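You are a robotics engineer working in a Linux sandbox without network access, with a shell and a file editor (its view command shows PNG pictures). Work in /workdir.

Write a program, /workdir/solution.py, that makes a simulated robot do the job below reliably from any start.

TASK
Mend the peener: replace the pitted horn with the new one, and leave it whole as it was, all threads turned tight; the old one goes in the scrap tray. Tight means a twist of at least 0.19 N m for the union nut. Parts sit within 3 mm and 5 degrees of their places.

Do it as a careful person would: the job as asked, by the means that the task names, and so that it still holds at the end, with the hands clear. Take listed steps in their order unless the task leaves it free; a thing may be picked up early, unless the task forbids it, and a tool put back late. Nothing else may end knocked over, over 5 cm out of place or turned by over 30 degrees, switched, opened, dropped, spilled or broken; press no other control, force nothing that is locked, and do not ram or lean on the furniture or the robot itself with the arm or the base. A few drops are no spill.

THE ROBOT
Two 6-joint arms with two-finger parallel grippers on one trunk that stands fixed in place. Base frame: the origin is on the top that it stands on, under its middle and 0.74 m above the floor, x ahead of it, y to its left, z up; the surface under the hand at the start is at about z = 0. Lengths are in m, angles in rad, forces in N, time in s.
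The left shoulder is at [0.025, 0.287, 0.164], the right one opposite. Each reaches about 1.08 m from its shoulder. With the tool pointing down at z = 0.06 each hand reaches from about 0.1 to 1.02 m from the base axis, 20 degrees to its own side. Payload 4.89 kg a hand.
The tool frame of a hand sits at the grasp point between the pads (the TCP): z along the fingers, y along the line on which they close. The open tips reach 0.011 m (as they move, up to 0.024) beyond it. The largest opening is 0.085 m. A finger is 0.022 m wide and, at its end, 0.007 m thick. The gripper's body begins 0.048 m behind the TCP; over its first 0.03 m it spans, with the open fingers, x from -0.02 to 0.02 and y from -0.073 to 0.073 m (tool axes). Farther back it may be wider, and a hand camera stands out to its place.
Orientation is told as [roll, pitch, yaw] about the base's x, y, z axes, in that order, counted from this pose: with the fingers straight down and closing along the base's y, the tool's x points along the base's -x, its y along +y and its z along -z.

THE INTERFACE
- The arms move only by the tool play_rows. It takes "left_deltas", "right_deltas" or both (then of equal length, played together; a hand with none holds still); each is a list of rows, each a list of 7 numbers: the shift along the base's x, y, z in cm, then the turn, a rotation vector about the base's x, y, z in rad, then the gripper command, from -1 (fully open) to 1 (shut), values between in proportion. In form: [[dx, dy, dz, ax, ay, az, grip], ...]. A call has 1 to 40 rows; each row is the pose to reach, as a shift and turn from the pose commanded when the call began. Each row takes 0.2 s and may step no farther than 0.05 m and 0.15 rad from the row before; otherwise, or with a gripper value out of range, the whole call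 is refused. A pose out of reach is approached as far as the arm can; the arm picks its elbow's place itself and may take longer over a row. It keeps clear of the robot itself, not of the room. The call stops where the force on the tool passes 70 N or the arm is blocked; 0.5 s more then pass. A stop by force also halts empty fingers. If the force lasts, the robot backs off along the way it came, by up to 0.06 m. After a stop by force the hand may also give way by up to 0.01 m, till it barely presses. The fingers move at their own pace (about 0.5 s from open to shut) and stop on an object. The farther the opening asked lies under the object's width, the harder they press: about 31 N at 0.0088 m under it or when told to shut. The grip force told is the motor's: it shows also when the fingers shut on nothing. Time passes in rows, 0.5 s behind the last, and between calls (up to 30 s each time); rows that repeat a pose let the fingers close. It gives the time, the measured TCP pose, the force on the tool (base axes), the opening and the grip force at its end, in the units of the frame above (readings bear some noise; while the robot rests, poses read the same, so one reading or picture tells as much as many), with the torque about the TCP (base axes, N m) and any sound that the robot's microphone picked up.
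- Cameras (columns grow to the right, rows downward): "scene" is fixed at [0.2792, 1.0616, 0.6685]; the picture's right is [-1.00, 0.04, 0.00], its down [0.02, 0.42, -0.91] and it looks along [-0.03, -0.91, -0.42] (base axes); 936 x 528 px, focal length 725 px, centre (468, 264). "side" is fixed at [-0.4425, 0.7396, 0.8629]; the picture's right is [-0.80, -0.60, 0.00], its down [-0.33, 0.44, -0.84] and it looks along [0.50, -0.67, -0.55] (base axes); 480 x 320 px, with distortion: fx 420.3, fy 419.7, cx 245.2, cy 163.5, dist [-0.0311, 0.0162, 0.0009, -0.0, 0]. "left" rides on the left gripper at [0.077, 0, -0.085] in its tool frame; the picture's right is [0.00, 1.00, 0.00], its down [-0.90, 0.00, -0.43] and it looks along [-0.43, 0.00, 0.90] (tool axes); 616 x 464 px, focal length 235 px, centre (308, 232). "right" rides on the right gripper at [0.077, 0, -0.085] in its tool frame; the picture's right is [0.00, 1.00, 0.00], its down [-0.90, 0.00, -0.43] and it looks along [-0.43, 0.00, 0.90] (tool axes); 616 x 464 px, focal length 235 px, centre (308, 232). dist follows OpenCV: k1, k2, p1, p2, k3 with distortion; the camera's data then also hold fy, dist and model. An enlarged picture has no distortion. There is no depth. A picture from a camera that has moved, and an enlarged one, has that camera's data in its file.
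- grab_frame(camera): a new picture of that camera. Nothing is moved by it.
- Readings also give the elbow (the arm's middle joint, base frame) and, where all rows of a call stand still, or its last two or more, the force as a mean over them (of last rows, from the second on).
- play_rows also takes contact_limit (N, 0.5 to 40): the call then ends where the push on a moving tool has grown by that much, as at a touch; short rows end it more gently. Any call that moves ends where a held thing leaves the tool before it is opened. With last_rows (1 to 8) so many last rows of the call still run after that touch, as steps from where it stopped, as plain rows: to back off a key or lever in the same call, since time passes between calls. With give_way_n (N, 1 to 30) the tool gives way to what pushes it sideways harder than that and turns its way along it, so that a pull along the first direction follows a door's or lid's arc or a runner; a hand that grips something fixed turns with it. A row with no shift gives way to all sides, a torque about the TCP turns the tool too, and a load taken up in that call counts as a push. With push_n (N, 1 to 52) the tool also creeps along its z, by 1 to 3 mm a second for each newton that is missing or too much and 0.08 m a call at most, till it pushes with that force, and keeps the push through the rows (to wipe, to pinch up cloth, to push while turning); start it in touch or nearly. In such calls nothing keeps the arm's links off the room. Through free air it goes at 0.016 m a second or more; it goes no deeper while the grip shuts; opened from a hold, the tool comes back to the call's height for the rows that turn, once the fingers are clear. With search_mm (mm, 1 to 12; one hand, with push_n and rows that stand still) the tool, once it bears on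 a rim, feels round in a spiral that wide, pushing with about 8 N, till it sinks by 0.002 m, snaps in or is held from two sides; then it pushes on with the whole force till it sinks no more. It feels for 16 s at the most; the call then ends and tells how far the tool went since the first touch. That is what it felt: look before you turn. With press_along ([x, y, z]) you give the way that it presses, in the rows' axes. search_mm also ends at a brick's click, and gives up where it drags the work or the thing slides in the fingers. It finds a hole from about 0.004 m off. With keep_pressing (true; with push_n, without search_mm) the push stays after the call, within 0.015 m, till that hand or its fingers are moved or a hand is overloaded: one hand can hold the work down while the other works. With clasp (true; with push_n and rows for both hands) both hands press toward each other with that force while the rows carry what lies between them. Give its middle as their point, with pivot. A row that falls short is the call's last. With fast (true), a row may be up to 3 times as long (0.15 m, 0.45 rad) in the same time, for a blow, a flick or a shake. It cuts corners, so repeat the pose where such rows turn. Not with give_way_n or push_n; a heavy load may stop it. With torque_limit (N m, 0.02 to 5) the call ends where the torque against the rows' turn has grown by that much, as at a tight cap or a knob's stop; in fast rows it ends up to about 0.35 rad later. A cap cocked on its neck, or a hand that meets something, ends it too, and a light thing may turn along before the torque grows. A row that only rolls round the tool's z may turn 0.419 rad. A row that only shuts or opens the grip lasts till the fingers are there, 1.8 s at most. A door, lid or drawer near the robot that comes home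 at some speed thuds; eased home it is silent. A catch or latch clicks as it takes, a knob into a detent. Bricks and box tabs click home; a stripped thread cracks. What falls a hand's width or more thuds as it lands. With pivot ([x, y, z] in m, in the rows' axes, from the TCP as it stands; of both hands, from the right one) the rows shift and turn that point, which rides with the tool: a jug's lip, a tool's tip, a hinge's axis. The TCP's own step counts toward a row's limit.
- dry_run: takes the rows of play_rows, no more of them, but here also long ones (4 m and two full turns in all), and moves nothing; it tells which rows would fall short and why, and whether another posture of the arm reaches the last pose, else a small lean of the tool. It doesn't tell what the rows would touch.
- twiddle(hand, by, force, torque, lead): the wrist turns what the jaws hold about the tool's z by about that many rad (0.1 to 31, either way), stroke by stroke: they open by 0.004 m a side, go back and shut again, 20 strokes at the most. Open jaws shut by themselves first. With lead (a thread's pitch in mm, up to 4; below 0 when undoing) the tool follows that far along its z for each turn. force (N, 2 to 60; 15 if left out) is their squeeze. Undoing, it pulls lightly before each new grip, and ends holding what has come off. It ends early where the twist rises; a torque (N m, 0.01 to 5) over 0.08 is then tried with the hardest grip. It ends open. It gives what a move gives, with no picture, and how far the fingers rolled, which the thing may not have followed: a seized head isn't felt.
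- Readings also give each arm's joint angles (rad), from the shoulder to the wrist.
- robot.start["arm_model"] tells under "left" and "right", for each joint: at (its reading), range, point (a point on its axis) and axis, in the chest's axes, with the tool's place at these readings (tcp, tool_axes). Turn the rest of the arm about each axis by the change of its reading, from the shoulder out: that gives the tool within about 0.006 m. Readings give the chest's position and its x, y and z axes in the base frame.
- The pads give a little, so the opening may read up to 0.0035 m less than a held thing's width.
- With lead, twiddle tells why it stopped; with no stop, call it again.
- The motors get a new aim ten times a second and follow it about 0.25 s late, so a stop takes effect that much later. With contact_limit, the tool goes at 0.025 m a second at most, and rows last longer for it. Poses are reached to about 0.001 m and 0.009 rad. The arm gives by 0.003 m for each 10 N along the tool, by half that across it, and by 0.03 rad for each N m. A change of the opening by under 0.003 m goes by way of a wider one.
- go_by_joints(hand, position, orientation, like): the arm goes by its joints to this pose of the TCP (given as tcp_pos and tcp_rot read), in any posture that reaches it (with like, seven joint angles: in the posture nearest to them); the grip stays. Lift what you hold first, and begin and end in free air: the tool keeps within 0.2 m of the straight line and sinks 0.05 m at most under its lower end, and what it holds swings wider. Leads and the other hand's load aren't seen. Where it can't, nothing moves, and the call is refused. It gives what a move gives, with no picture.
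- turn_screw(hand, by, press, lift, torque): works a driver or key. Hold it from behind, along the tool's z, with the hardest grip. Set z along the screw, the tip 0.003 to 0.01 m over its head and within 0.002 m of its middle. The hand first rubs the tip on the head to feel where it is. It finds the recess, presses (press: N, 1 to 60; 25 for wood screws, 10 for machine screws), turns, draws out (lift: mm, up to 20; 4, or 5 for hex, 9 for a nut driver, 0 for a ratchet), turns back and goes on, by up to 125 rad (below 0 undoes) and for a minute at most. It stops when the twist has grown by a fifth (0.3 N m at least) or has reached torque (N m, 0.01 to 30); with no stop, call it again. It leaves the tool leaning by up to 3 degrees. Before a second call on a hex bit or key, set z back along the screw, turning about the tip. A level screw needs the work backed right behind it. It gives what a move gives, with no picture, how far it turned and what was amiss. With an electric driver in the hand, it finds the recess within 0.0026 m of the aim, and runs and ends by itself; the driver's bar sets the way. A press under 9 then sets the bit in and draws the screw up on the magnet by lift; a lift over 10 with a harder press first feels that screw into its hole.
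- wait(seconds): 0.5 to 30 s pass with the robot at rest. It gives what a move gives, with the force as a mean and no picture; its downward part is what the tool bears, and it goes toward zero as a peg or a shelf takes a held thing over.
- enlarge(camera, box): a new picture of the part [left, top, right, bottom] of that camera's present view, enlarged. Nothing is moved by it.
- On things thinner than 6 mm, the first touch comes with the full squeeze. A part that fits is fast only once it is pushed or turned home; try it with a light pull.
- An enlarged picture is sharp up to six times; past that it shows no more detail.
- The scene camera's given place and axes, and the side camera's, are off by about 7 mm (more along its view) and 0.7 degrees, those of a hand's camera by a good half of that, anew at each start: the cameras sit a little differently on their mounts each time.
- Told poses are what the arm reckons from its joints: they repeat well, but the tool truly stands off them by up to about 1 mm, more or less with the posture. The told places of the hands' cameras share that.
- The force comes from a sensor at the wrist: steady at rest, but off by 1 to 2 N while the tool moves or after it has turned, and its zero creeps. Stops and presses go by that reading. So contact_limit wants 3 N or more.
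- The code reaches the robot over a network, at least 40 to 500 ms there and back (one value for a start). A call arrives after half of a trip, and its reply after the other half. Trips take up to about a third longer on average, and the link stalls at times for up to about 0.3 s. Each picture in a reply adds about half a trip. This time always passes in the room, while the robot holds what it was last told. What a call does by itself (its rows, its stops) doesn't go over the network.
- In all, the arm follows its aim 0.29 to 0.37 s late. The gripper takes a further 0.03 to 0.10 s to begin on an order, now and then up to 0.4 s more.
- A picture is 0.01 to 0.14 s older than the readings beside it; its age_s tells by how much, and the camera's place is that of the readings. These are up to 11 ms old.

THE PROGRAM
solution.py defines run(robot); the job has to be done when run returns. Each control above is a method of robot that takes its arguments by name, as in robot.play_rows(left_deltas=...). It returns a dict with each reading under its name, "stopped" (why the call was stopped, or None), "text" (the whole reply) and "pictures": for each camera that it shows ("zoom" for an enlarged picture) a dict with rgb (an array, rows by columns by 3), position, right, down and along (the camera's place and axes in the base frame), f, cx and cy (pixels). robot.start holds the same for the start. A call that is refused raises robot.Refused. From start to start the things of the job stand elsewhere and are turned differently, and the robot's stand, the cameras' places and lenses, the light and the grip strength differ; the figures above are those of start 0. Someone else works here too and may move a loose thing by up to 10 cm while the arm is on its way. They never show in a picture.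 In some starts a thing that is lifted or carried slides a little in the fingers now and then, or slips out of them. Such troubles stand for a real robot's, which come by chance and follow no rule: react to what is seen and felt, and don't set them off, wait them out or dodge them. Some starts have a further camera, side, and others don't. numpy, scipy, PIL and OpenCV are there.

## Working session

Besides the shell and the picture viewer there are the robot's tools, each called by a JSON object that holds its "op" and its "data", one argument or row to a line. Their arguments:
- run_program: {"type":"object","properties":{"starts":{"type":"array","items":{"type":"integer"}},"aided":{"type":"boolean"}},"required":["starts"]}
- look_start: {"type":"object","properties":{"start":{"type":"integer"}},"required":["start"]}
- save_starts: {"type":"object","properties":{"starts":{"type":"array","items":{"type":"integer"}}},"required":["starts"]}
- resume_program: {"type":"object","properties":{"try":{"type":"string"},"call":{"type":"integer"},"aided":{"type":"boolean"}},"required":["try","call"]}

Start 0 reads:
time_s: 0.0
left_tcp_pos: [0.5789, 0.1451, 0.3041]
left_tcp_rot: [0.0, 0.0, 0.0]
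left_ft_force: [0.0, 0.0, 0.0]
left_wrist_torque: [0.0, 0.0, 0.0]
left_finger_gap: 0.0853
left_grasp_force: 0.0
left_joint angles: [0.257, 0.192, 0.0, 1.468, 1.66, 1.571, 0.257]
left_elbow: [0.1369, 0.393, 0.5809]
right_tcp_pos: [0.5156, -0.3249, 0.3443]
right_tcp_rot: [0.0, 0.0, 0.0]
right_ft_force: [0.0, 0.0, 0.0]
right_wrist_torque: [0.0, 0.0, 0.0]
right_finger_gap: 0.0853
right_grasp_force: 0.1
right_joint angles: [-0.087, -0.11, 0.0, 1.681, 1.571, 1.571, -0.087]
right_elbow: [0.015, -0.4091, 0.587]
chest position: [0.0, -0.0001, 0.164]
chest axes: [[1.0, 0.0004, 0.0], [-0.0004, 1.0, 0.0], [0.0, 0.0, 1.0]]
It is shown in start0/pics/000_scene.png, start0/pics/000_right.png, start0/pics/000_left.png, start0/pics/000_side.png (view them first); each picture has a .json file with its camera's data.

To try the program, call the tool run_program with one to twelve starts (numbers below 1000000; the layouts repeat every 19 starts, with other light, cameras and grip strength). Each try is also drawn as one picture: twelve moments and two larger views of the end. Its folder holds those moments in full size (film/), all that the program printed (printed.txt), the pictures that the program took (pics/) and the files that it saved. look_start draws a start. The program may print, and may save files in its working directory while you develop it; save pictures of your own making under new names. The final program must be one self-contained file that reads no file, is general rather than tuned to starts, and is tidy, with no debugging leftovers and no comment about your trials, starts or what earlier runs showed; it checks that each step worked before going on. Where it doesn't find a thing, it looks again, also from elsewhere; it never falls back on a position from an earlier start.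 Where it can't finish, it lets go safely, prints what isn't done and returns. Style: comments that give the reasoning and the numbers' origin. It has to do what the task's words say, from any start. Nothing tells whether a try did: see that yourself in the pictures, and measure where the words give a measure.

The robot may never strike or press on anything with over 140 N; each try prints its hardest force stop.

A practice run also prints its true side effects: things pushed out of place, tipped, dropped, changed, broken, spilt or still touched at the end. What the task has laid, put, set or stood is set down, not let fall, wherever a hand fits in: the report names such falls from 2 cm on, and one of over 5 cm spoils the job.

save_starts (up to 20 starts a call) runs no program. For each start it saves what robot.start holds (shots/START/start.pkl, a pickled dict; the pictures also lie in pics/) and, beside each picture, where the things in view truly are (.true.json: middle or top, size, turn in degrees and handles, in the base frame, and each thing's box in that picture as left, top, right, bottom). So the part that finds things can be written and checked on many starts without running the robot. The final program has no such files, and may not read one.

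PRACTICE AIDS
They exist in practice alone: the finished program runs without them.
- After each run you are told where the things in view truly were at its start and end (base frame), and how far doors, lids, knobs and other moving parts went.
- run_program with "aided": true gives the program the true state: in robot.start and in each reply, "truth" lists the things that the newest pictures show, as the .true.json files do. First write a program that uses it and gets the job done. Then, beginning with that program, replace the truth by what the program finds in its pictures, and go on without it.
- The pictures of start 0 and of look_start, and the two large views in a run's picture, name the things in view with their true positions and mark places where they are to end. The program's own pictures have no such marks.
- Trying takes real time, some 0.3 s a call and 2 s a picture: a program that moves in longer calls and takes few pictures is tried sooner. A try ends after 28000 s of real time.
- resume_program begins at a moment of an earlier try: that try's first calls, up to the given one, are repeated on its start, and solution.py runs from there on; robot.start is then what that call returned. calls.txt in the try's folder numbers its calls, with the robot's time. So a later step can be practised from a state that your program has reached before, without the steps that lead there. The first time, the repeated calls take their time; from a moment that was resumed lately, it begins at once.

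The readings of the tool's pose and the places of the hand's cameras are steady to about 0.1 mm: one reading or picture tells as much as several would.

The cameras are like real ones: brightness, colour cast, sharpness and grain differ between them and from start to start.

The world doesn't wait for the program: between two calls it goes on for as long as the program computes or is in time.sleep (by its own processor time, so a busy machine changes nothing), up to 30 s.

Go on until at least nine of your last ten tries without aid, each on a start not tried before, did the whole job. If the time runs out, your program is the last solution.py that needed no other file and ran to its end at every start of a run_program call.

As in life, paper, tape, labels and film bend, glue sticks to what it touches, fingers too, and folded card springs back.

```bash
cd /workdir; ls -laR . | head -50; for f in start0/pics/*.json; do echo $f; cat $f; echo; done; nproc; free -g
```

```text
.:
total 16
drwxr-xr-x  4 agent agent 4096 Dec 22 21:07 .
drwxr-xr-x 22 root  root  4096 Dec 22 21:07 ..
drwxr-xr-x  2 agent agent 4096 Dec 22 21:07 pics
drwxr-xr-x  3 agent agent 4096 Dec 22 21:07 start0

./pics:
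total 8
drwxr-xr-x 2 agent agent 4096 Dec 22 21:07 .
drwxr-xr-x 4 agent agent 4096 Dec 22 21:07 ..

./start0:
total 12
drwxr-xr-x 3 agent agent 4096 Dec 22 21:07 .
drwxr-xr-x 4 agent agent 4096 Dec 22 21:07 ..
drwxr-xr-x 2 agent agent 4096 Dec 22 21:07 pics

./start0/pics:
total 1468
drwxr-xr-x 2 agent agent   4096 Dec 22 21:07 .
drwxr-xr-x 3 agent agent   4096 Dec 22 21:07 ..
-rw-r--r-- 1 agent agent    189 Jan  1  1970 000_left.json
-rw-r--r-- 1 agent agent 369540 Jan  1  1970 000_left.png
-rw-r--r-- 1 agent agent    194 Jan  1  1970 000_right.json
-rw-r--r-- 1 agent agent 318040 Jan  1  1970 000_right.png
-rw-r--r-- 1 agent agent    197 Jan  1  1970 000_scene.json
-rw-r--r-- 1 agent agent 565088 Jan  1  1970 000_scene.png
-rw-r--r-- 1 agent agent    273 Jan  1  1970 000_side.json
-rw-r--r-- 1 agent agent 217432 Jan  1  1970 000_side.png
start0/pics/000_left.json
{"position": [0.5015, 0.145, 0.3886], "right": [-0.0017, 1.0, 0.0003], "down": [0.9028, 0.0014, 0.43], "along": [0.43, 0.001, -0.9028], "f": 234.7, "cx": 308.0, "cy": 232.0, "age_s": 0.082}
start0/pics/000_right.json
{"position": [0.4382, -0.3248, 0.4292], "right": [-0.0011, 1.0, 0.0009], "down": [0.903, 0.0006, 0.4296], "along": [0.4296, 0.0013, -0.903], "f": 234.7, "cx": 308.0, "cy": 232.0, "age_s": 0.076}
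start0/pics/000_scene.json
{"position": [0.2792, 1.0616, 0.6685], "right": [-0.9993, 0.038, 0.0], "down": [0.0159, 0.4176, -0.9085], "along": [-0.0345, -0.9079, -0.4179], "f": 725.3, "cx": 468.0, "cy": 264.0, "age_s": 0.074}
start0/pics/000_side.json
{"position": [-0.4425, 0.7396, 0.8629], "right": [-0.8022, -0.5971, 0.0], "down": [-0.3283, 0.441, -0.8353], "along": [0.4988, -0.67, -0.5498], "f": 420.3, "cx": 245.2, "cy": 163.5, "fy": 419.7, "dist": [-0.0311, 0.0162, 0.0009, -0.0, 0], "model": "radial", "age_s": 0.093}
2
               total        used        free      shared  buff/cache   available
Mem:               3           0           3           0           0           3
Swap:              0           0           0
```

View /workdir/start0/pics/000_scene.png

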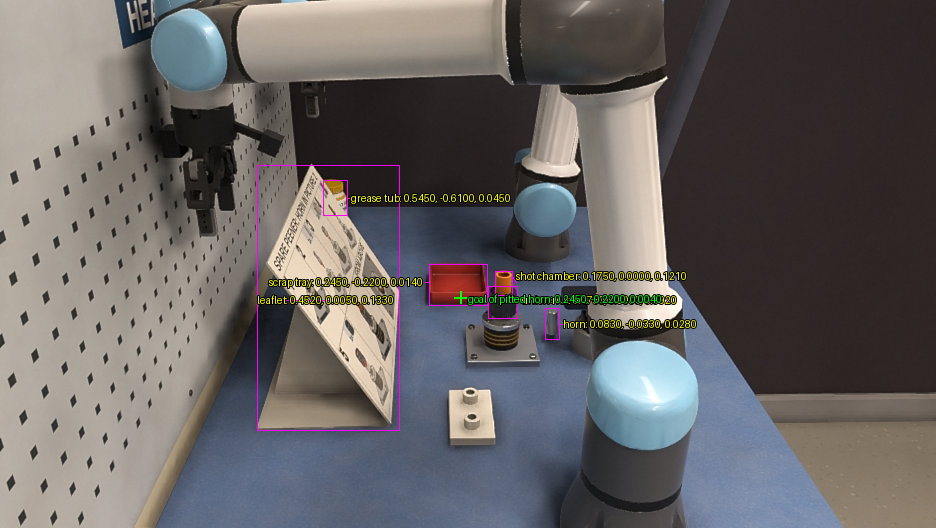

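View /workdir/start0/pics/000_right.png

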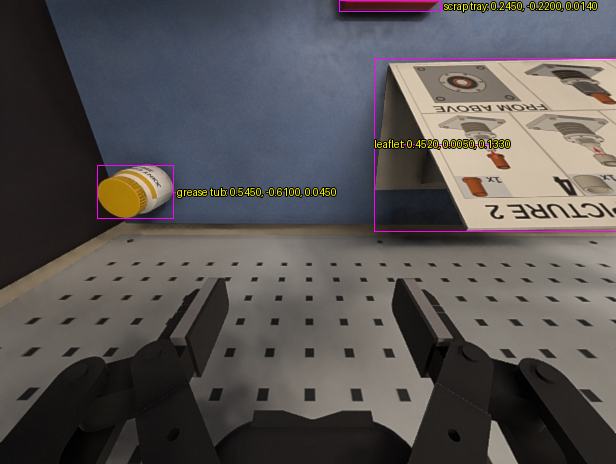

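View /workdir/start0/pics/000_left.png

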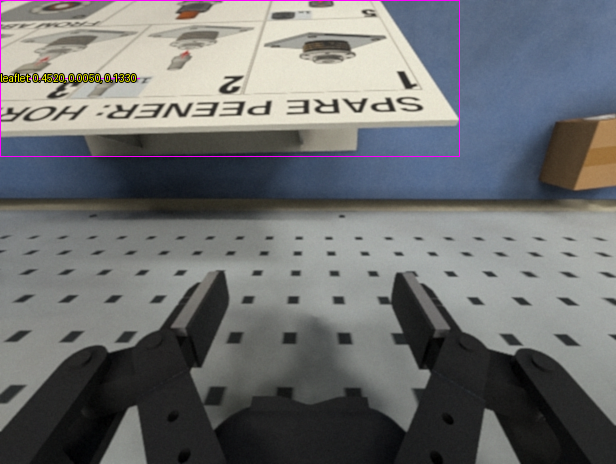

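View /workdir/start0/pics/000_side.png

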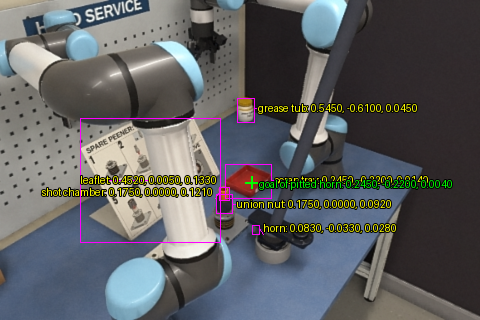

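{"op": "save_starts", "data": {
  "starts": [0,1,2,3,4,5,6,7,8,9,10,11,12,13,14,15,16,17,18]
}}

```text
shots/0: start.pkl, pics/000_scene.true.json, pics/000_right.true.json, pics/000_left.true.json, pics/000_side.true.json
shots/1: start.pkl, pics/000_scene.true.json, pics/000_right.true.json, pics/000_left.true.json, pics/000_side.true.json
shots/2: start.pkl, pics/000_scene.true.json, pics/000_right.true.json, pics/000_left.true.json, pics/000_side.true.json
shots/3: start.pkl, pics/000_scene.true.json, pics/000_right.true.json, pics/000_left.true.json, pics/000_side.true.json
shots/4: start.pkl, pics/000_scene.true.json, pics/000_right.true.json, pics/000_left.true.json, pics/000_side.true.json
shots/5: start.pkl, pics/000_scene.true.json, pics/000_right.true.json, pics/000_left.true.json, pics/000_side.true.json
shots/6: start.pkl, pics/000_scene.true.json, pics/000_right.true.json, pics/000_left.true.json, pics/000_side.true.json
shots/7: start.pkl, pics/000_scene.true.json, pics/000_right.true.json, pics/000_left.true.json, pics/000_side.true.json
shots/8: start.pkl, pics/000_scene.true.json, pics/000_right.true.json, pics/000_left.true.json, pics/000_side.true.json
shots/9: start.pkl, pics/000_scene.true.json, pics/000_right.true.json, pics/000_left.true.json, pics/000_side.true.json
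shots/10: start.pkl, pics/000_scene.true.json, pics/000_right.true.json, pics/000_left.true.json, pics/000_side.true.json
shots/11: start.pkl, pics/000_scene.true.json, pics/000_right.true.json, pics/000_left.true.json, pics/000_side.true.json
shots/12: start.pkl, pics/000_scene.true.json, pics/000_right.true.json, pics/000_left.true.json, pics/000_side.true.json
shots/13: start.pkl, pics/000_scene.true.json, pics/000_right.true.json, pics/000_left.true.json, pics/000_side.true.json
shots/14: start.pkl, pics/000_scene.true.json, pics/000_right.true.json, pics/000_left.true.json, pics/000_side.true.json
shots/15: start.pkl, pics/000_scene.true.json, pics/000_right.true.json, pics/000_left.true.json, pics/000_side.true.json
shots/16: start.pkl, pics/000_scene.true.json, pics/000_right.true.json, pics/000_left.true.json, pics/000_side.true.json
shots/17: start.pkl, pics/000_scene.true.json, pics/000_right.true.json, pics/000_left.true.json, pics/000_side.true.json
shots/18: start.pkl, pics/000_scene.true.json, pics/000_right.true.json, pics/000_left.true.json, pics/000_side.true.json
```

```bash
cd /workdir; cat shots/0/pics/000_scene.true.json; echo; python3 -c "
import pickle,json,glob
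d=pickle.load(open('shots/0/start.pkl','rb'))
for k,v in d.items():
    if k=='pictures':
        for c,p in v.items(): print(c,{a:(b if a!='rgb' else b.shape) for a,b in p.items()})
    else: print(k,repr(v))
for s in range(19):
    d=pickle.load(open(f'shots/{s}/start.pkl','rb'))
    print(s,d['left_tcp_pos'],d['right_tcp_pos'],d['chest position'],d['chest axes'][0],list(d['pictures']), d['pictures']['scene']['position'], d['pictures']['scene']['f'], d['pictures']['left']['f'])
    seen={}
    for f in glob.glob(f'shots/{s}/pics/*.true.json'):
        t=json.load(open(f))
        for x in (t if isinstance(t,list) else t['things']):
            seen[x['name']]={k:v for k,v in x.items() if k not in('box','name')}
    for k in sorted(seen): print('    ',k,seen[k])
"
```

```text
{"time_s": 0.0, "things": [{"name": "horn", "centre": [0.083, -0.033, 0.028], "size": [0.024, 0.024, 0.055], "yaw": -90.0, "tilt": 0, "foot_top_z": [0.0, 0.055], "box": [545, 308, 559, 339]}, {"name": "shot chamber", "centre": [0.175, 0.0, 0.121], "size": [0.034, 0.034, 0.042], "yaw": -90.0, "tilt": 0, "foot_top_z": [0.1, 0.142], "box": [495, 271, 512, 295]}, {"name": "union nut", "centre": [0.175, 0.0, 0.092], "size": [0.047, 0.047, 0.039], "yaw": -90.0, "tilt": 0, "foot_top_z": [0.072, 0.111], "box": [488, 286, 517, 318]}, {"name": "scrap tray", "top": [0.245, -0.22, 0.004], "size": [0.114, 0.094], "yaw": -90.0}, {"name": "leaflet", "centre": [0.452, 0.005, 0.133], "size": [0.42, 0.193, 0.265], "yaw": -89.0, "tilt": 0, "foot_top_z": [0.0, 0.265], "box": [257, 165, 399, 430]}, {"name": "grease tub", "centre": [0.545, -0.61, 0.045], "size": [0.072, 0.072, 0.09], "yaw": -105.0, "tilt": 0, "foot_top_z": [0.0, 0.09], "box": [323, 180, 347, 215]}, {"name": "scrap tray", "centre": [0.245, -0.22, 0.014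], "size": [0.13, 0.11, 0.028], "yaw": -90.0, "tilt": 0, "foot_top_z": [0.0, 0.028], "box": [429, 264, 487, 305]}]}
stopped None
text 'time_s: 0.0\nleft_tcp_pos: [0.5789, 0.1451, 0.3041]\nleft_tcp_rot: [0.0, 0.0, 0.0]\nleft_ft_force: [0.0, 0.0, 0.0]\nleft_wrist_torque: [0.0, 0.0, 0.0]\nleft_finger_gap: 0.0853\nleft_grasp_force: 0.0\nleft_joint angles: [0.257, 0.192, 0.0, 1.468, 1.66, 1.571, 0.257]\nleft_elbow: [0.1369, 0.393, 0.5809]\nright_tcp_pos: [0.5156, -0.3249, 0.3443]\nright_tcp_rot: [0.0, 0.0, 0.0]\nright_ft_force: [0.0, 0.0, 0.0]\nright_wrist_torque: [0.0, 0.0, 0.0]\nright_finger_gap: 0.0853\nright_grasp_force: 0.1\nright_joint angles: [-0.087, -0.11, 0.0, 1.681, 1.571, 1.571, -0.087]\nright_elbow: [0.015, -0.4091, 0.587]\nchest position: [0.0, -0.0001, 0.164]\nchest axes: [[1.0, 0.0004, 0.0], [-0.0004, 1.0, 0.0], [0.0, 0.0, 1.0]]'
time_s 0.0
left_tcp_pos [0.5789, 0.1451, 0.3041]
left_tcp_rot [0.0, 0.0, 0.0]
left_ft_force [0.0, 0.0, 0.0]
left_wrist_torque [0.0, 0.0, 0.0]
left_finger_gap 0.0853
left_grasp_force 0.0
left_joint angles [0.257, 0.192, 0.0, 1.468, 1.66, 1.571, 0.257]
left_elbow [0.1369, 0.393, 0.5809]
right_tcp_pos [0.5156, -0.3249, 0.3443]
right_tcp_rot [0.0, 0.0, 0.0]
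right_ft_force [0.0, 0.0, 0.0]
right_wrist_torque [0.0, 0.0, 0.0]
right_finger_gap 0.0853
right_grasp_force 0.1
right_joint angles [-0.087, -0.11, 0.0, 1.681, 1.571, 1.571, -0.087]
right_elbow [0.015, -0.4091, 0.587]
chest position [0.0, -0.0001, 0.164]
chest axes [[1.0, 0.0004, 0.0], [-0.0004, 1.0, 0.0], [0.0, 0.0, 1.0]]
scene {'position': array([0.2792, 1.0616, 0.6685]), 'right': array([-0.9993,  0.038 ,  0.    ]), 'down': array([ 0.0159,  0.4176, -0.9085]), 'along': array([-0.0345, -0.9079, -0.4179]), 'f': 725.3, 'cx': 468.0, 'cy': 264.0, 'age_s': 0.074, 'rgb': (528, 936, 3)}
right {'position': array([ 0.4382, -0.3248,  0.4292]), 'right': array([-1.1e-03,  1.0e+00,  9.0e-04]), 'down': array([9.030e-01, 6.000e-04, 4.296e-01]), 'along': array([ 0.4296,  0.0013, -0.903 ]), 'f': 234.7, 'cx': 308.0, 'cy': 232.0, 'age_s': 0.076, 'rgb': (464, 616, 3)}
left {'position': array([0.5015, 0.145 , 0.3886]), 'right': array([-1.7e-03,  1.0e+00,  3.0e-04]), 'down': array([0.9028, 0.0014, 0.43  ]), 'along': array([ 0.43  ,  0.001 , -0.9028]), 'f': 234.7, 'cx': 308.0, 'cy': 232.0, 'age_s': 0.082, 'rgb': (464, 616, 3)}
side {'position': array([-0.4425,  0.7396,  0.8629]), 'right': array([-0.8022, -0.5971,  0.    ]), 'down': array([-0.3283,  0.441 , -0.8353]), 'along': array([ 0.4988, -0.67  , -0.5498]), 'f': 420.3, 'cx': 245.2, 'cy': 163.5, 'fy': 419.7, 'dist': array([-0.0311,  0.0162,  0.0009, -0.    ,  0.    ]), 'model': 'radial', 'age_s': 0.093, 'rgb': (320, 480, 3)}
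arm_model {'left': {'at': [0.25656, 0.19216, 0.0, 1.46782, 1.65981, 1.57027, 0.25709], 'range': [[-2.96706, 2.96706], [-1.65806, 1.95477], [0.0, 0.0], [0.03491, 2.86234], [-1.15192, 4.76475], [-2.96706, 2.96706], [-3.05433, 3.05433]], 'point': [[0.06, 0.42, 0.0], [0.025, 0.2865, 0.0], [0.025, 0.2865, 0.0], [0.1368, 0.3926, 0.4172], [0.5144, 0.2935, 0.3823], [0.4822, 0.1707, 0.3823], [0.5789, 0.1453, 0.2823]], 'axis': [[0.0, 0.0, -1.0], [0.2538, 0.9673, 0.0], [0.0, 0.0, 0.0], [0.2538, 0.9673, 0.0], [-0.2538, -0.9673, 0.0], [0.9673, -0.2538, -0.0002], [0.0004, 0.0004, 1.0]], 'slides': [False, False, False, False, False, False, False], 'tcp': [0.5788, 0.1452, 0.1402], 'tool_axes': [[-1.0, -0.0005, 0.0004], [-0.0005, 1.0, -0.0004], [-0.0004, -0.0004, -1.0]]}, 'right': {'at': [-0.08674, -0.10926, 0.0, 1.67988, 1.5701, 1.5708, -0.08709], 'range': [[-2.96706, 2.96706], [-1.65806, 1.95477], [0.0, 0.0], [0.03491, 2.86234], [-1.15192, 4.76475], [-2.96706, 2.96706], [-3.05433, 3.05433]], 'point': [[0.06, -0.42, 0.0], [0.0719, -0.2825, 0.0], [0.0719, -0.2825, 0.0], [0.0144, -0.409, 0.4225], [0.405, -0.443, 0.4226], [0.416, -0.3164, 0.4226], [0.5155, -0.3251, 0.3225]], 'axis': [[0.0, 0.0, 1.0], [0.0866, 0.9962, 0.0], [0.0, 0.0, 0.0], [0.0866, 0.9962, 0.0], [-0.0866, -0.9962, 0.0], [-0.9962, 0.0866, 0.0006], [-0.0006, 0.0, -1.0]], 'slides': [False, False, False, False, False, False, False], 'tcp': [0.5154, -0.3251, 0.1805], 'tool_axes': [[-1.0, -0.0003, 0.0006], [-0.0003, 1.0, 0.0], [-0.0006, 0.0, -1.0]]}}
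0 [0.5789, 0.1451, 0.3041] [0.5156, -0.3249, 0.3443] [0.0, -0.0001, 0.164] [1.0, 0.0004, 0.0] ['scene', 'right', 'left', 'side'] [0.2792 1.0616 0.6685] 725.3 234.7
     grease tub {'centre': [0.545, -0.61, 0.045], 'size': [0.072, 0.072, 0.09], 'yaw': -105.0, 'tilt': 0, 'foot_top_z': [0.0, 0.09]}
     horn {'centre': [0.083, -0.033, 0.028], 'size': [0.024, 0.024, 0.055], 'yaw': -90.0, 'tilt': 0, 'foot_top_z': [0.0, 0.055]}
     leaflet {'centre': [0.452, 0.005, 0.133], 'size': [0.42, 0.193, 0.265], 'yaw': -89.0, 'tilt': 0, 'foot_top_z': [0.0, 0.265]}
     scrap tray {'centre': [0.245, -0.22, 0.014], 'size': [0.13, 0.11, 0.028], 'yaw': -90.0, 'tilt': 0, 'foot_top_z': [0.0, 0.028]}
     shot chamber {'centre': [0.175, 0.0, 0.121], 'size': [0.034, 0.034, 0.042], 'yaw': -90.0, 'tilt': 0, 'foot_top_z': [0.1, 0.142]}
     union nut {'centre': [0.175, 0.0, 0.092], 'size': [0.047, 0.047, 0.039], 'yaw': -90.0, 'tilt': 0, 'foot_top_z': [0.072, 0.111]}
1 [0.3882, -0.0118, 0.3357] [0.4337, -0.5161, 0.3916] [0.0, -0.0001, 0.1639] [1.0, 0.0004, 0.0] ['scene', 'right', 'left', 'side'] [-0.4507  0.3569  0.5517] 725.3 234.7
     grease tub {'centre': [0.495, -0.66, 0.045], 'size': [0.072, 0.072, 0.09], 'yaw': -105.0, 'tilt': 0, 'foot_top_z': [0.0, 0.09]}
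     horn {'centre': [0.096, -0.204, 0.011], 'size': [0.024, 0.024, 0.055], 'yaw': 177.0, 'tilt': 96, 'foot_top_z': [-0.005, 0.028]}
     horn stand {'centre': [0.185, 0.15, 0.015], 'size': [0.116, 0.064, 0.029], 'yaw': -90.0, 'tilt': 0, 'foot_top_z': [0.0, 0.029]}
     leaflet {'centre': [0.429, -0.06, 0.133], 'size': [0.42, 0.193, 0.265], 'yaw': -83.0, 'tilt': 0, 'foot_top_z': [0.0, 0.265]}
     scrap tray {'top': [0.195, -0.27, 0.004], 'size': [0.114, 0.094], 'yaw': -90.0}
     shot chamber {'centre': [0.125, -0.05, 0.121], 'size': [0.034, 0.034, 0.042], 'yaw': -90.0, 'tilt': 0, 'foot_top_z': [0.1, 0.142]}
     union nut {'centre': [0.125, -0.05, 0.092], 'size': [0.047, 0.047, 0.039], 'yaw': -90.0, 'tilt': 0, 'foot_top_z': [0.072, 0.111]}
2 [0.5988, 0.3675, 0.308] [0.4704, -0.0639, 0.396] [-0.0001, -0.0001, 0.164] [1.0, 0.0004, 0.0] ['scene', 'right', 'left', 'side'] [0.1757 0.9016 0.5154] 725.3 234.7
     horn {'centre': [0.264, 0.177, 0.011], 'size': [0.024, 0.024, 0.055], 'yaw': 61.0, 'tilt': 96, 'foot_top_z': [-0.008, 0.031]}
     leaflet {'centre': [0.505, -0.042, 0.133], 'size': [0.42, 0.193, 0.265], 'yaw': -87.0, 'tilt': 0, 'foot_top_z': [0.0, 0.265]}
     scrap tray {'centre': [0.295, -0.17, 0.014], 'size': [0.13, 0.11, 0.028], 'yaw': -90.0, 'tilt': 0, 'foot_top_z': [0.0, 0.028]}
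     shot chamber {'centre': [0.225, 0.05, 0.121], 'size': [0.034, 0.034, 0.042], 'yaw': -90.0, 'tilt': 0, 'foot_top_z': [0.1, 0.142]}
     sleeve carton {'centre': [0.59, 0.63, 0.03], 'size': [0.13, 0.09, 0.06], 'yaw': -83.0, 'tilt': 0, 'foot_top_z': [0.0, 0.06]}
     union nut {'centre': [0.225, 0.05, 0.092], 'size': [0.047, 0.047, 0.039], 'yaw': -90.0, 'tilt': 0, 'foot_top_z': [0.072, 0.111]}
3 [0.5338, 0.2968, 0.3708] [0.5197, -0.2123, 0.3995] [-0.0, -0.0, 0.164] [1.0, 0.0, 0.0] ['scene', 'right', 'left', 'side'] [0.599  0.8047 0.3348] 725.3 234.7
     horn {'centre': [0.338, -0.025, 0.028], 'size': [0.024, 0.024, 0.055], 'yaw': 19.0, 'tilt': 0, 'foot_top_z': [0.0, 0.055]}
     horn stand {'centre': [0.335, 0.25, 0.015], 'size': [0.116, 0.064, 0.029], 'yaw': -90.0, 'tilt': 0, 'foot_top_z': [0.0, 0.029]}
     leaflet {'centre': [0.536, -0.048, 0.133], 'size': [0.42, 0.193, 0.265], 'yaw': -83.0, 'tilt': 0, 'foot_top_z': [0.0, 0.265]}
     scrap tray {'centre': [0.345, -0.17, 0.014], 'size': [0.13, 0.11, 0.028], 'yaw': -90.0, 'tilt': 0, 'foot_top_z': [0.0, 0.028]}
     shot chamber {'centre': [0.275, 0.05, 0.121], 'size': [0.034, 0.034, 0.042], 'yaw': -90.0, 'tilt': 0, 'foot_top_z': [0.1, 0.142]}
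     union nut {'centre': [0.275, 0.05, 0.092], 'size': [0.047, 0.047, 0.039], 'yaw': -90.0, 'tilt': 0, 'foot_top_z': [0.072, 0.111]}
4 [0.3808, 0.5338, 0.4002] [0.5613, 0.0052, 0.3323] [0.0001, -0.0, 0.1638] [1.0, 0.0, 0.0] ['scene', 'right', 'left', 'side'] [0.4933 0.9815 0.4393] 725.3 234.7
     horn {'centre': [0.293, 0.273, 0.028], 'size': [0.024, 0.024, 0.055], 'yaw': 102.0, 'tilt': 0, 'foot_top_z': [0.0, 0.055]}
     leaflet {'centre': [0.442, 0.117, 0.133], 'size': [0.42, 0.193, 0.265], 'yaw': -86.0, 'tilt': 0, 'foot_top_z': [0.0, 0.265]}
     scrap tray {'top': [0.245, -0.07, 0.004], 'size': [0.114, 0.094], 'yaw': -90.0}
     shot chamber {'centre': [0.175, 0.15, 0.121], 'size': [0.034, 0.034, 0.042], 'yaw': -90.0, 'tilt': 0, 'foot_top_z': [0.1, 0.142]}
     sleeve carton {'centre': [0.54, 0.73, 0.03], 'size': [0.13, 0.09, 0.06], 'yaw': -83.0, 'tilt': 0, 'foot_top_z': [0.0, 0.06]}
     union nut {'centre': [0.175, 0.15, 0.092], 'size': [0.047, 0.047, 0.039], 'yaw': -90.0, 'tilt': 0, 'foot_top_z': [0.072, 0.111]}
5 [0.4682, 0.5335, 0.3096] [0.3873, 0.0267, 0.3254] [0.0, 0.0, 0.1641] [1.0, 0.0, 0.0] ['scene', 'right', 'left', 'side'] [-0.0923  0.0149  0.8391] 400.9 234.7
     horn {'centre': [0.141, 0.228, 0.028], 'size': [0.024, 0.024, 0.055], 'yaw': 103.0, 'tilt': 0, 'foot_top_z': [0.0, 0.055]}
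     horn stand {'centre': [0.235, 0.3, 0.015], 'size': [0.116, 0.064, 0.029], 'yaw': -90.0, 'tilt': 0, 'foot_top_z': [0.0, 0.029]}
     leaflet {'centre': [0.462, 0.021, 0.133], 'size': [0.42, 0.193, 0.265], 'yaw': -101.0, 'tilt': 0, 'foot_top_z': [0.0, 0.265]}
     scrap tray {'centre': [0.245, -0.12, 0.014], 'size': [0.13, 0.11, 0.028], 'yaw': -90.0, 'tilt': 0, 'foot_top_z': [0.0, 0.028]}
     shot chamber {'centre': [0.175, 0.1, 0.121], 'size': [0.034, 0.034, 0.042], 'yaw': -90.0, 'tilt': 0, 'foot_top_z': [0.1, 0.142]}
     sleeve carton {'centre': [0.54, 0.68, 0.03], 'size': [0.13, 0.09, 0.06], 'yaw': -83.0, 'tilt': 0, 'foot_top_z': [0.0, 0.06]}
     union nut {'centre': [0.175, 0.1, 0.092], 'size': [0.047, 0.047, 0.039], 'yaw': -90.0, 'tilt': 0, 'foot_top_z': [0.072, 0.111]}
6 [0.5012, 0.252, 0.3117] [0.6076, -0.1819, 0.299] [-0.0001, -0.0, 0.164] [1.0, 0.0, 0.0] ['scene', 'right', 'left', 'side'] [0.4459 0.7764 0.4717] 716.4 234.7
     horn {'centre': [0.353, 0.129, 0.028], 'size': [0.024, 0.024, 0.055], 'yaw': 45.0, 'tilt': 0, 'foot_top_z': [0.0, 0.055]}
     horn stand {'centre': [0.285, 0.25, 0.015], 'size': [0.116, 0.064, 0.029], 'yaw': -90.0, 'tilt': 0, 'foot_top_z': [0.0, 0.029]}
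     leaflet {'centre': [0.51, 0.112, 0.133], 'size': [0.42, 0.193, 0.265], 'yaw': -82.0, 'tilt': 0, 'foot_top_z': [0.0, 0.265]}
     scrap tray {'centre': [0.295, -0.17, 0.014], 'size': [0.13, 0.11, 0.028], 'yaw': -90.0, 'tilt': 0, 'foot_top_z': [0.0, 0.028]}
     shot chamber {'centre': [0.225, 0.05, 0.121], 'size': [0.034, 0.034, 0.042], 'yaw': -90.0, 'tilt': 0, 'foot_top_z': [0.1, 0.142]}
     union nut {'centre': [0.225, 0.05, 0.092], 'size': [0.047, 0.047, 0.039], 'yaw': -90.0, 'tilt': 0, 'foot_top_z': [0.072, 0.111]}
7 [0.453, 0.3316, 0.3723] [0.555, -0.0828, 0.3172] [-0.0, 0.0001, 0.1639] [1.0, 0.0, 0.0] ['scene', 'right', 'left', 'side'] [0.0582 0.7587 0.5057] 634.1 234.7
     horn {'centre': [0.197, 0.283, 0.012], 'size': [0.024, 0.024, 0.055], 'yaw': 53.0, 'tilt': 96, 'foot_top_z': [-0.004, 0.027]}
     horn stand {'centre': [0.317, 0.295, 0.015], 'size': [0.116, 0.064, 0.029], 'yaw': -79.0, 'tilt': 0, 'foot_top_z': [0.0, 0.029]}
     leaflet {'centre': [0.615, 0.059, 0.133], 'size': [0.42, 0.193, 0.265], 'yaw': -87.0, 'tilt': 0, 'foot_top_z': [0.0, 0.265]}
     scrap tray {'centre': [0.395, -0.17, 0.014], 'size': [0.13, 0.11, 0.028], 'yaw': -90.0, 'tilt': 0, 'foot_top_z': [0.0, 0.028]}
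     shot chamber {'centre': [0.325, 0.05, 0.121], 'size': [0.034, 0.034, 0.042], 'yaw': -90.0, 'tilt': 0, 'foot_top_z': [0.1, 0.142]}
     union nut {'centre': [0.325, 0.05, 0.092], 'size': [0.047, 0.047, 0.039], 'yaw': -90.0, 'tilt': 0, 'foot_top_z': [0.072, 0.111]}
8 [0.537, 0.162, 0.3254] [0.4905, -0.3967, 0.3523] [0.0, -0.0, 0.1639] [1.0, 0.0004, 0.0] ['scene', 'right', 'left', 'side'] [-0.0985 -0.0291  0.8379] 389.7 234.7
     grease tub {'centre': [0.595, -0.66, 0.045], 'size': [0.072, 0.072, 0.09], 'yaw': -105.0, 'tilt': 0, 'foot_top_z': [0.0, 0.09]}
     horn {'centre': [0.277, 0.19, 0.011], 'size': [0.024, 0.024, 0.055], 'yaw': 98.0, 'tilt': 96, 'foot_top_z': [-0.005, 0.028]}
     leaflet {'centre': [0.485, 0.004, 0.133], 'size': [0.42, 0.193, 0.265], 'yaw': -88.0, 'tilt': 0, 'foot_top_z': [0.0, 0.265]}
     scrap tray {'centre': [0.295, -0.27, 0.014], 'size': [0.13, 0.11, 0.028], 'yaw': -90.0, 'tilt': 0, 'foot_top_z': [0.0, 0.028]}
     shot chamber {'centre': [0.225, -0.05, 0.121], 'size': [0.034, 0.034, 0.042], 'yaw': -90.0, 'tilt': 0, 'foot_top_z': [0.1, 0.142]}
     union nut {'centre': [0.225, -0.05, 0.092], 'size': [0.047, 0.047, 0.039], 'yaw': -90.0, 'tilt': 0, 'foot_top_z': [0.072, 0.111]}
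9 [0.541, 0.1488, 0.3216] [0.5862, -0.3721, 0.3261] [0.0, -0.0, 0.164] [1.0, 0.0004, 0.0] ['scene', 'right', 'left', 'side'] [0.0883 0.6975 0.4112] 725.3 234.7
     grease tub {'centre': [0.695, -0.61, 0.045], 'size': [0.072, 0.072, 0.09], 'yaw': -105.0, 'tilt': 0, 'foot_top_z': [0.0, 0.09]}
     horn {'centre': [0.235, -0.005, 0.028], 'size': [0.024, 0.024, 0.055], 'yaw': 30.0, 'tilt': 0, 'foot_top_z': [0.0, 0.055]}
     horn stand {'centre': [0.385, 0.2, 0.015], 'size': [0.116, 0.064, 0.029], 'yaw': -90.0, 'tilt': 0, 'foot_top_z': [0.0, 0.029]}
     leaflet {'centre': [0.604, -0.115, 0.133], 'size': [0.42, 0.193, 0.265], 'yaw': -88.0, 'tilt': 0, 'foot_top_z': [0.0, 0.265]}
     scrap tray {'centre': [0.395, -0.22, 0.014], 'size': [0.13, 0.11, 0.028], 'yaw': -90.0, 'tilt': 0, 'foot_top_z': [0.0, 0.028]}
     shot chamber {'centre': [0.325, 0.0, 0.121], 'size': [0.034, 0.034, 0.042], 'yaw': -90.0, 'tilt': 0, 'foot_top_z': [0.1, 0.142]}
     union nut {'centre': [0.325, 0.0, 0.092], 'size': [0.047, 0.047, 0.039], 'yaw': -90.0, 'tilt': 0, 'foot_top_z': [0.072, 0.111]}
10 [0.4629, 0.3176, 0.3814] [0.4666, -0.0881, 0.3485] [-0.0001, -0.0001, 0.1642] [1.0, 0.0, 0.0] ['scene', 'right', 'left', 'side'] [-0.0013  0.8063  0.4517] 725.3 234.7
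     horn {'centre': [0.36, 0.222, 0.028], 'size': [0.024, 0.024, 0.055], 'yaw': -132.0, 'tilt': 0, 'foot_top_z': [0.0, 0.055]}
     horn stand {'centre': [0.335, 0.3, 0.015], 'size': [0.116, 0.064, 0.029], 'yaw': -90.0, 'tilt': 0, 'foot_top_z': [0.0, 0.029]}
     leaflet {'centre': [0.544, 0.082, 0.133], 'size': [0.42, 0.193, 0.265], 'yaw': -99.0, 'tilt': 0, 'foot_top_z': [0.0, 0.265]}
     scrap tray {'centre': [0.345, -0.12, 0.014], 'size': [0.13, 0.11, 0.028], 'yaw': -90.0, 'tilt': 0, 'foot_top_z': [0.0, 0.028]}
     shot chamber {'centre': [0.275, 0.1, 0.121], 'size': [0.034, 0.034, 0.042], 'yaw': -90.0, 'tilt': 0, 'foot_top_z': [0.1, 0.142]}
     union nut {'centre': [0.275, 0.1, 0.092], 'size': [0.047, 0.047, 0.039], 'yaw': -90.0, 'tilt': 0, 'foot_top_z': [0.072, 0.111]}
11 [0.4811, 0.2879, 0.3914] [0.4655, -0.0951, 0.3893] [0.0, -0.0, 0.164] [1.0, 0.0, 0.0] ['scene', 'right', 'left', 'side'] [0.2838 0.8624 0.4618] 725.3 234.7
     horn {'centre': [0.179, 0.066, 0.04], 'size': [0.024, 0.024, 0.055], 'yaw': 170.0, 'tilt': 0, 'foot_top_z': [0.012, 0.067]}
     leaflet {'centre': [0.405, -0.078, 0.133], 'size': [0.42, 0.193, 0.265], 'yaw': -99.0, 'tilt': 0, 'foot_top_z': [0.0, 0.265]}
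     pitted horn {'centre': [0.125, 0.05, 0.093], 'size': [0.024, 0.024, 0.055], 'yaw': -90.0, 'tilt': 0, 'foot_top_z': [0.065, 0.12]}
     scrap tray {'top': [0.195, -0.17, 0.004], 'size': [0.114, 0.094], 'yaw': -90.0}
     shot chamber {'centre': [0.125, 0.05, 0.121], 'size': [0.034, 0.034, 0.042], 'yaw': -90.0, 'tilt': 0, 'foot_top_z': [0.1, 0.142]}
     union nut {'centre': [0.125, 0.05, 0.092], 'size': [0.047, 0.047, 0.039], 'yaw': -90.0, 'tilt': 0, 'foot_top_z': [0.072, 0.111]}
12 [0.5586, 0.0535, 0.3497] [0.6244, -0.4812, 0.3017] [-0.0, 0.0002, 0.1641] [1.0, 0.0, 0.0] ['scene', 'right', 'left', 'side'] [ 0.1103 -0.0858  1.0788] 524.8 234.7
     grease tub {'centre': [0.645, -0.66, 0.045], 'size': [0.072, 0.072, 0.09], 'yaw': -105.0, 'tilt': 0, 'foot_top_z': [0.0, 0.09]}
     horn {'centre': [0.267, -0.091, 0.04], 'size': [0.024, 0.024, 0.055], 'yaw': 99.0, 'tilt': 1, 'foot_top_z': [0.012, 0.067]}
     horn stand {'centre': [0.335, 0.15, 0.015], 'size': [0.116, 0.064, 0.029], 'yaw': -90.0, 'tilt': 0, 'foot_top_z': [0.0, 0.029]}
     leaflet {'centre': [0.551, 0.039, 0.133], 'size': [0.42, 0.193, 0.265], 'yaw': -99.0, 'tilt': 0, 'foot_top_z': [0.0, 0.265]}
     pitted horn {'centre': [0.275, -0.05, 0.093], 'size': [0.024, 0.024, 0.055], 'yaw': -90.0, 'tilt': 0, 'foot_top_z': [0.065, 0.12]}
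     scrap tray {'top': [0.345, -0.27, 0.004], 'size': [0.114, 0.094], 'yaw': -90.0}
     shot chamber {'centre': [0.275, -0.05, 0.121], 'size': [0.034, 0.034, 0.042], 'yaw': -90.0, 'tilt': 0, 'foot_top_z': [0.1, 0.142]}
     union nut {'centre': [0.275, -0.05, 0.092], 'size': [0.047, 0.047, 0.039], 'yaw': -90.0, 'tilt': 0, 'foot_top_z': [0.072, 0.111]}
13 [0.5395, 0.1531, 0.3721] [0.5489, -0.2866, 0.3926] [0.0, 0.0001, 0.1641] [1.0, 0.0004, 0.0] ['scene', 'right', 'left', 'side'] [-0.1031 -0.0085  0.8296] 320.4 234.7
     horn {'centre': [0.115, 0.133, 0.028], 'size': [0.024, 0.024, 0.055], 'yaw': -161.0, 'tilt': 0, 'foot_top_z': [0.0, 0.055]}
     leaflet {'centre': [0.46, 0.001, 0.133], 'size': [0.42, 0.193, 0.265], 'yaw': -83.0, 'tilt': 0, 'foot_top_z': [0.0, 0.265]}
     scrap tray {'top': [0.245, -0.22, 0.004], 'size': [0.114, 0.094], 'yaw': -90.0}
     shot chamber {'centre': [0.175, 0.0, 0.121], 'size': [0.034, 0.034, 0.042], 'yaw': -90.0, 'tilt': 0, 'foot_top_z': [0.1, 0.142]}
     union nut {'centre': [0.175, 0.0, 0.092], 'size': [0.047, 0.047, 0.039], 'yaw': -90.0, 'tilt': 0, 'foot_top_z': [0.072, 0.111]}
14 [0.4857, 0.2812, 0.3928] [0.4637, -0.1036, 0.3739] [-0.0, -0.0001, 0.1641] [1.0, 0.0, 0.0] ['scene', 'right', 'left', 'side'] [0.0583 0.7592 0.4701] 725.3 234.7
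     horn {'centre': [0.323, 0.269, 0.042], 'size': [0.024, 0.024, 0.055], 'yaw': -137.0, 'tilt': 0, 'foot_top_z': [0.014, 0.069]}
     horn stand {'centre': [0.306, 0.231, 0.015], 'size': [0.116, 0.064, 0.029], 'yaw': -74.0, 'tilt': 0, 'foot_top_z': [0.0, 0.029]}
     leaflet {'centre': [0.604, -0.009, 0.133], 'size': [0.42, 0.193, 0.265], 'yaw': -86.0, 'tilt': 0, 'foot_top_z': [0.0, 0.265]}
     pitted horn {'centre': [0.325, 0.05, 0.093], 'size': [0.024, 0.024, 0.055], 'yaw': -90.0, 'tilt': 0, 'foot_top_z': [0.065, 0.12]}
     scrap tray {'centre': [0.395, -0.17, 0.014], 'size': [0.13, 0.11, 0.028], 'yaw': -90.0, 'tilt': 0, 'foot_top_z': [0.0, 0.028]}
     shot chamber {'centre': [0.325, 0.05, 0.121], 'size': [0.034, 0.034, 0.042], 'yaw': -90.0, 'tilt': 0, 'foot_top_z': [0.1, 0.142]}
     union nut {'centre': [0.325, 0.05, 0.092], 'size': [0.047, 0.047, 0.039], 'yaw': -90.0, 'tilt': 0, 'foot_top_z': [0.072, 0.111]}
15 [0.6005, 0.2651, 0.295] [0.6158, -0.3591, 0.3637] [0.0, -0.0001, 0.164] [1.0, 0.0004, 0.0] ['scene', 'right', 'left', 'side'] [0.0372 0.7603 0.5541] 725.3 234.7
     grease tub {'centre': [0.645, -0.61, 0.045], 'size': [0.072, 0.072, 0.09], 'yaw': -105.0, 'tilt': 0, 'foot_top_z': [0.0, 0.09]}
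     horn {'centre': [0.223, 0.124, 0.028], 'size': [0.024, 0.024, 0.055], 'yaw': -79.0, 'tilt': 0, 'foot_top_z': [0.0, 0.055]}
     horn stand {'centre': [0.335, 0.2, 0.015], 'size': [0.116, 0.064, 0.029], 'yaw': -90.0, 'tilt': 0, 'foot_top_z': [0.0, 0.029]}
     leaflet {'centre': [0.536, -0.063, 0.133], 'size': [0.42, 0.193, 0.265], 'yaw': -93.0, 'tilt': 0, 'foot_top_z': [0.0, 0.265]}
     scrap tray {'top': [0.345, -0.22, 0.004], 'size': [0.114, 0.094], 'yaw': -90.0}
     shot chamber {'centre': [0.275, 0.0, 0.121], 'size': [0.034, 0.034, 0.042], 'yaw': -90.0, 'tilt': 0, 'foot_top_z': [0.1, 0.142]}
     sleeve carton {'centre': [0.64, 0.58, 0.03], 'size': [0.13, 0.09, 0.06], 'yaw': -83.0, 'tilt': 0, 'foot_top_z': [0.0, 0.06]}
     union nut {'centre': [0.275, 0.0, 0.092], 'size': [0.047, 0.047, 0.039], 'yaw': -90.0, 'tilt': 0, 'foot_top_z': [0.072, 0.111]}
16 [0.5477, 0.2333, 0.344] [0.5139, -0.2261, 0.3889] [0.0001, 0.0, 0.1638] [1.0, 0.0, 0.0] ['scene', 'right', 'left', 'side'] [0.0836 1.1253 0.4401] 725.3 234.7
     horn {'centre': [0.321, 0.127, 0.028], 'size': [0.024, 0.024, 0.055], 'yaw': -96.0, 'tilt': 0, 'foot_top_z': [0.0, 0.055]}
     horn stand {'centre': [0.261, 0.18, 0.015], 'size': [0.116, 0.064, 0.029], 'yaw': -78.0, 'tilt': 0, 'foot_top_z': [0.0, 0.029]}
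     leaflet {'centre': [0.557, 0.111, 0.133], 'size': [0.42, 0.193, 0.265], 'yaw': -103.0, 'tilt': 0, 'foot_top_z': [0.0, 0.265]}
     scrap tray {'centre': [0.345, -0.22, 0.014], 'size': [0.13, 0.11, 0.028], 'yaw': -90.0, 'tilt': 0, 'foot_top_z': [0.0, 0.028]}
     shot chamber {'centre': [0.275, 0.0, 0.121], 'size': [0.034, 0.034, 0.042], 'yaw': -90.0, 'tilt': 0, 'foot_top_z': [0.1, 0.142]}
     union nut {'centre': [0.275, 0.0, 0.092], 'size': [0.047, 0.047, 0.039], 'yaw': -90.0, 'tilt': 0, 'foot_top_z': [0.072, 0.111]}
17 [0.5503, 0.1095, 0.3075] [0.5532, -0.2898, 0.3308] [-0.0001, 0.0, 0.1641] [1.0, 0.0004, 0.0] ['scene', 'right', 'left', 'side'] [0.1612 0.6904 0.3783] 725.3 234.7
     horn {'centre': [0.325, -0.117, 0.011], 'size': [0.024, 0.024, 0.055], 'yaw': 7.0, 'tilt': 96, 'foot_top_z': [-0.005, 0.028]}
     horn stand {'centre': [0.385, 0.2, 0.015], 'size': [0.116, 0.064, 0.029], 'yaw': -90.0, 'tilt': 0, 'foot_top_z': [0.0, 0.029]}
     leaflet {'centre': [0.609, -0.009, 0.133], 'size': [0.42, 0.193, 0.265], 'yaw': -95.0, 'tilt': 0, 'foot_top_z': [0.0, 0.265]}
     scrap tray {'centre': [0.395, -0.22, 0.014], 'size': [0.13, 0.11, 0.028], 'yaw': -90.0, 'tilt': 0, 'foot_top_z': [0.0, 0.028]}
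     shot chamber {'centre': [0.325, 0.0, 0.121], 'size': [0.034, 0.034, 0.042], 'yaw': -90.0, 'tilt': 0, 'foot_top_z': [0.1, 0.142]}
     union nut {'centre': [0.325, 0.0, 0.092], 'size': [0.047, 0.047, 0.039], 'yaw': -90.0, 'tilt': 0, 'foot_top_z': [0.072, 0.111]}
18 [0.4692, 0.3076, 0.3161] [0.455, -0.1351, 0.4031] [-0.0, -0.0003, 0.1641] [1.0, 0.0, 0.0] ['scene', 'right', 'left', 'side'] [-0.1168 -0.0401  0.8305] 330.2 234.7
     horn {'centre': [0.132, 0.122, 0.028], 'size': [0.024, 0.024, 0.055], 'yaw': 39.0, 'tilt': 0, 'foot_top_z': [0.0, 0.055]}
     horn stand {'centre': [0.185, 0.25, 0.015], 'size': [0.116, 0.064, 0.029], 'yaw': -90.0, 'tilt': 0, 'foot_top_z': [0.0, 0.029]}
     leaflet {'centre': [0.376, -0.057, 0.133], 'size': [0.42, 0.193, 0.265], 'yaw': -91.0, 'tilt': 0, 'foot_top_z': [0.0, 0.265]}
     scrap tray {'top': [0.195, -0.17, 0.004], 'size': [0.114, 0.094], 'yaw': -90.0}
     shot chamber {'centre': [0.125, 0.05, 0.121], 'size': [0.034, 0.034, 0.042], 'yaw': -90.0, 'tilt': 0, 'foot_top_z': [0.1, 0.142]}
     sleeve carton {'centre': [0.49, 0.63, 0.03], 'size': [0.13, 0.09, 0.06], 'yaw': -83.0, 'tilt': 0, 'foot_top_z': [0.0, 0.06]}
     union nut {'centre': [0.125, 0.05, 0.092], 'size': [0.047, 0.047, 0.039], 'yaw': -90.0, 'tilt': 0, 'foot_top_z': [0.072, 0.111]}
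```

```bash
cd /workdir; mkdir -p v; python3 -c "
from PIL import Image, ImageDraw
import pickle
for k,ss in enumerate([range(0,6),range(6,12),range(12,19)]):
    ss=list(ss)
    im=Image.new('RGB',(936*2,528*((len(ss)+1)//2)))
    for i,s in enumerate(ss):
        d=pickle.load(open(f'shots/{s}/start.pkl','rb'))
        a=Image.fromarray(d['pictures']['scene']['rgb']); ImageDraw.Draw(a).text((5,5),str(s),fill=(255,255,0))
        im.paste(a,((i%2)*936,(i//2)*528))
    im.save(f'v/scenes{k}.jpg',quality=90)
"
```

```text
(no output)
```

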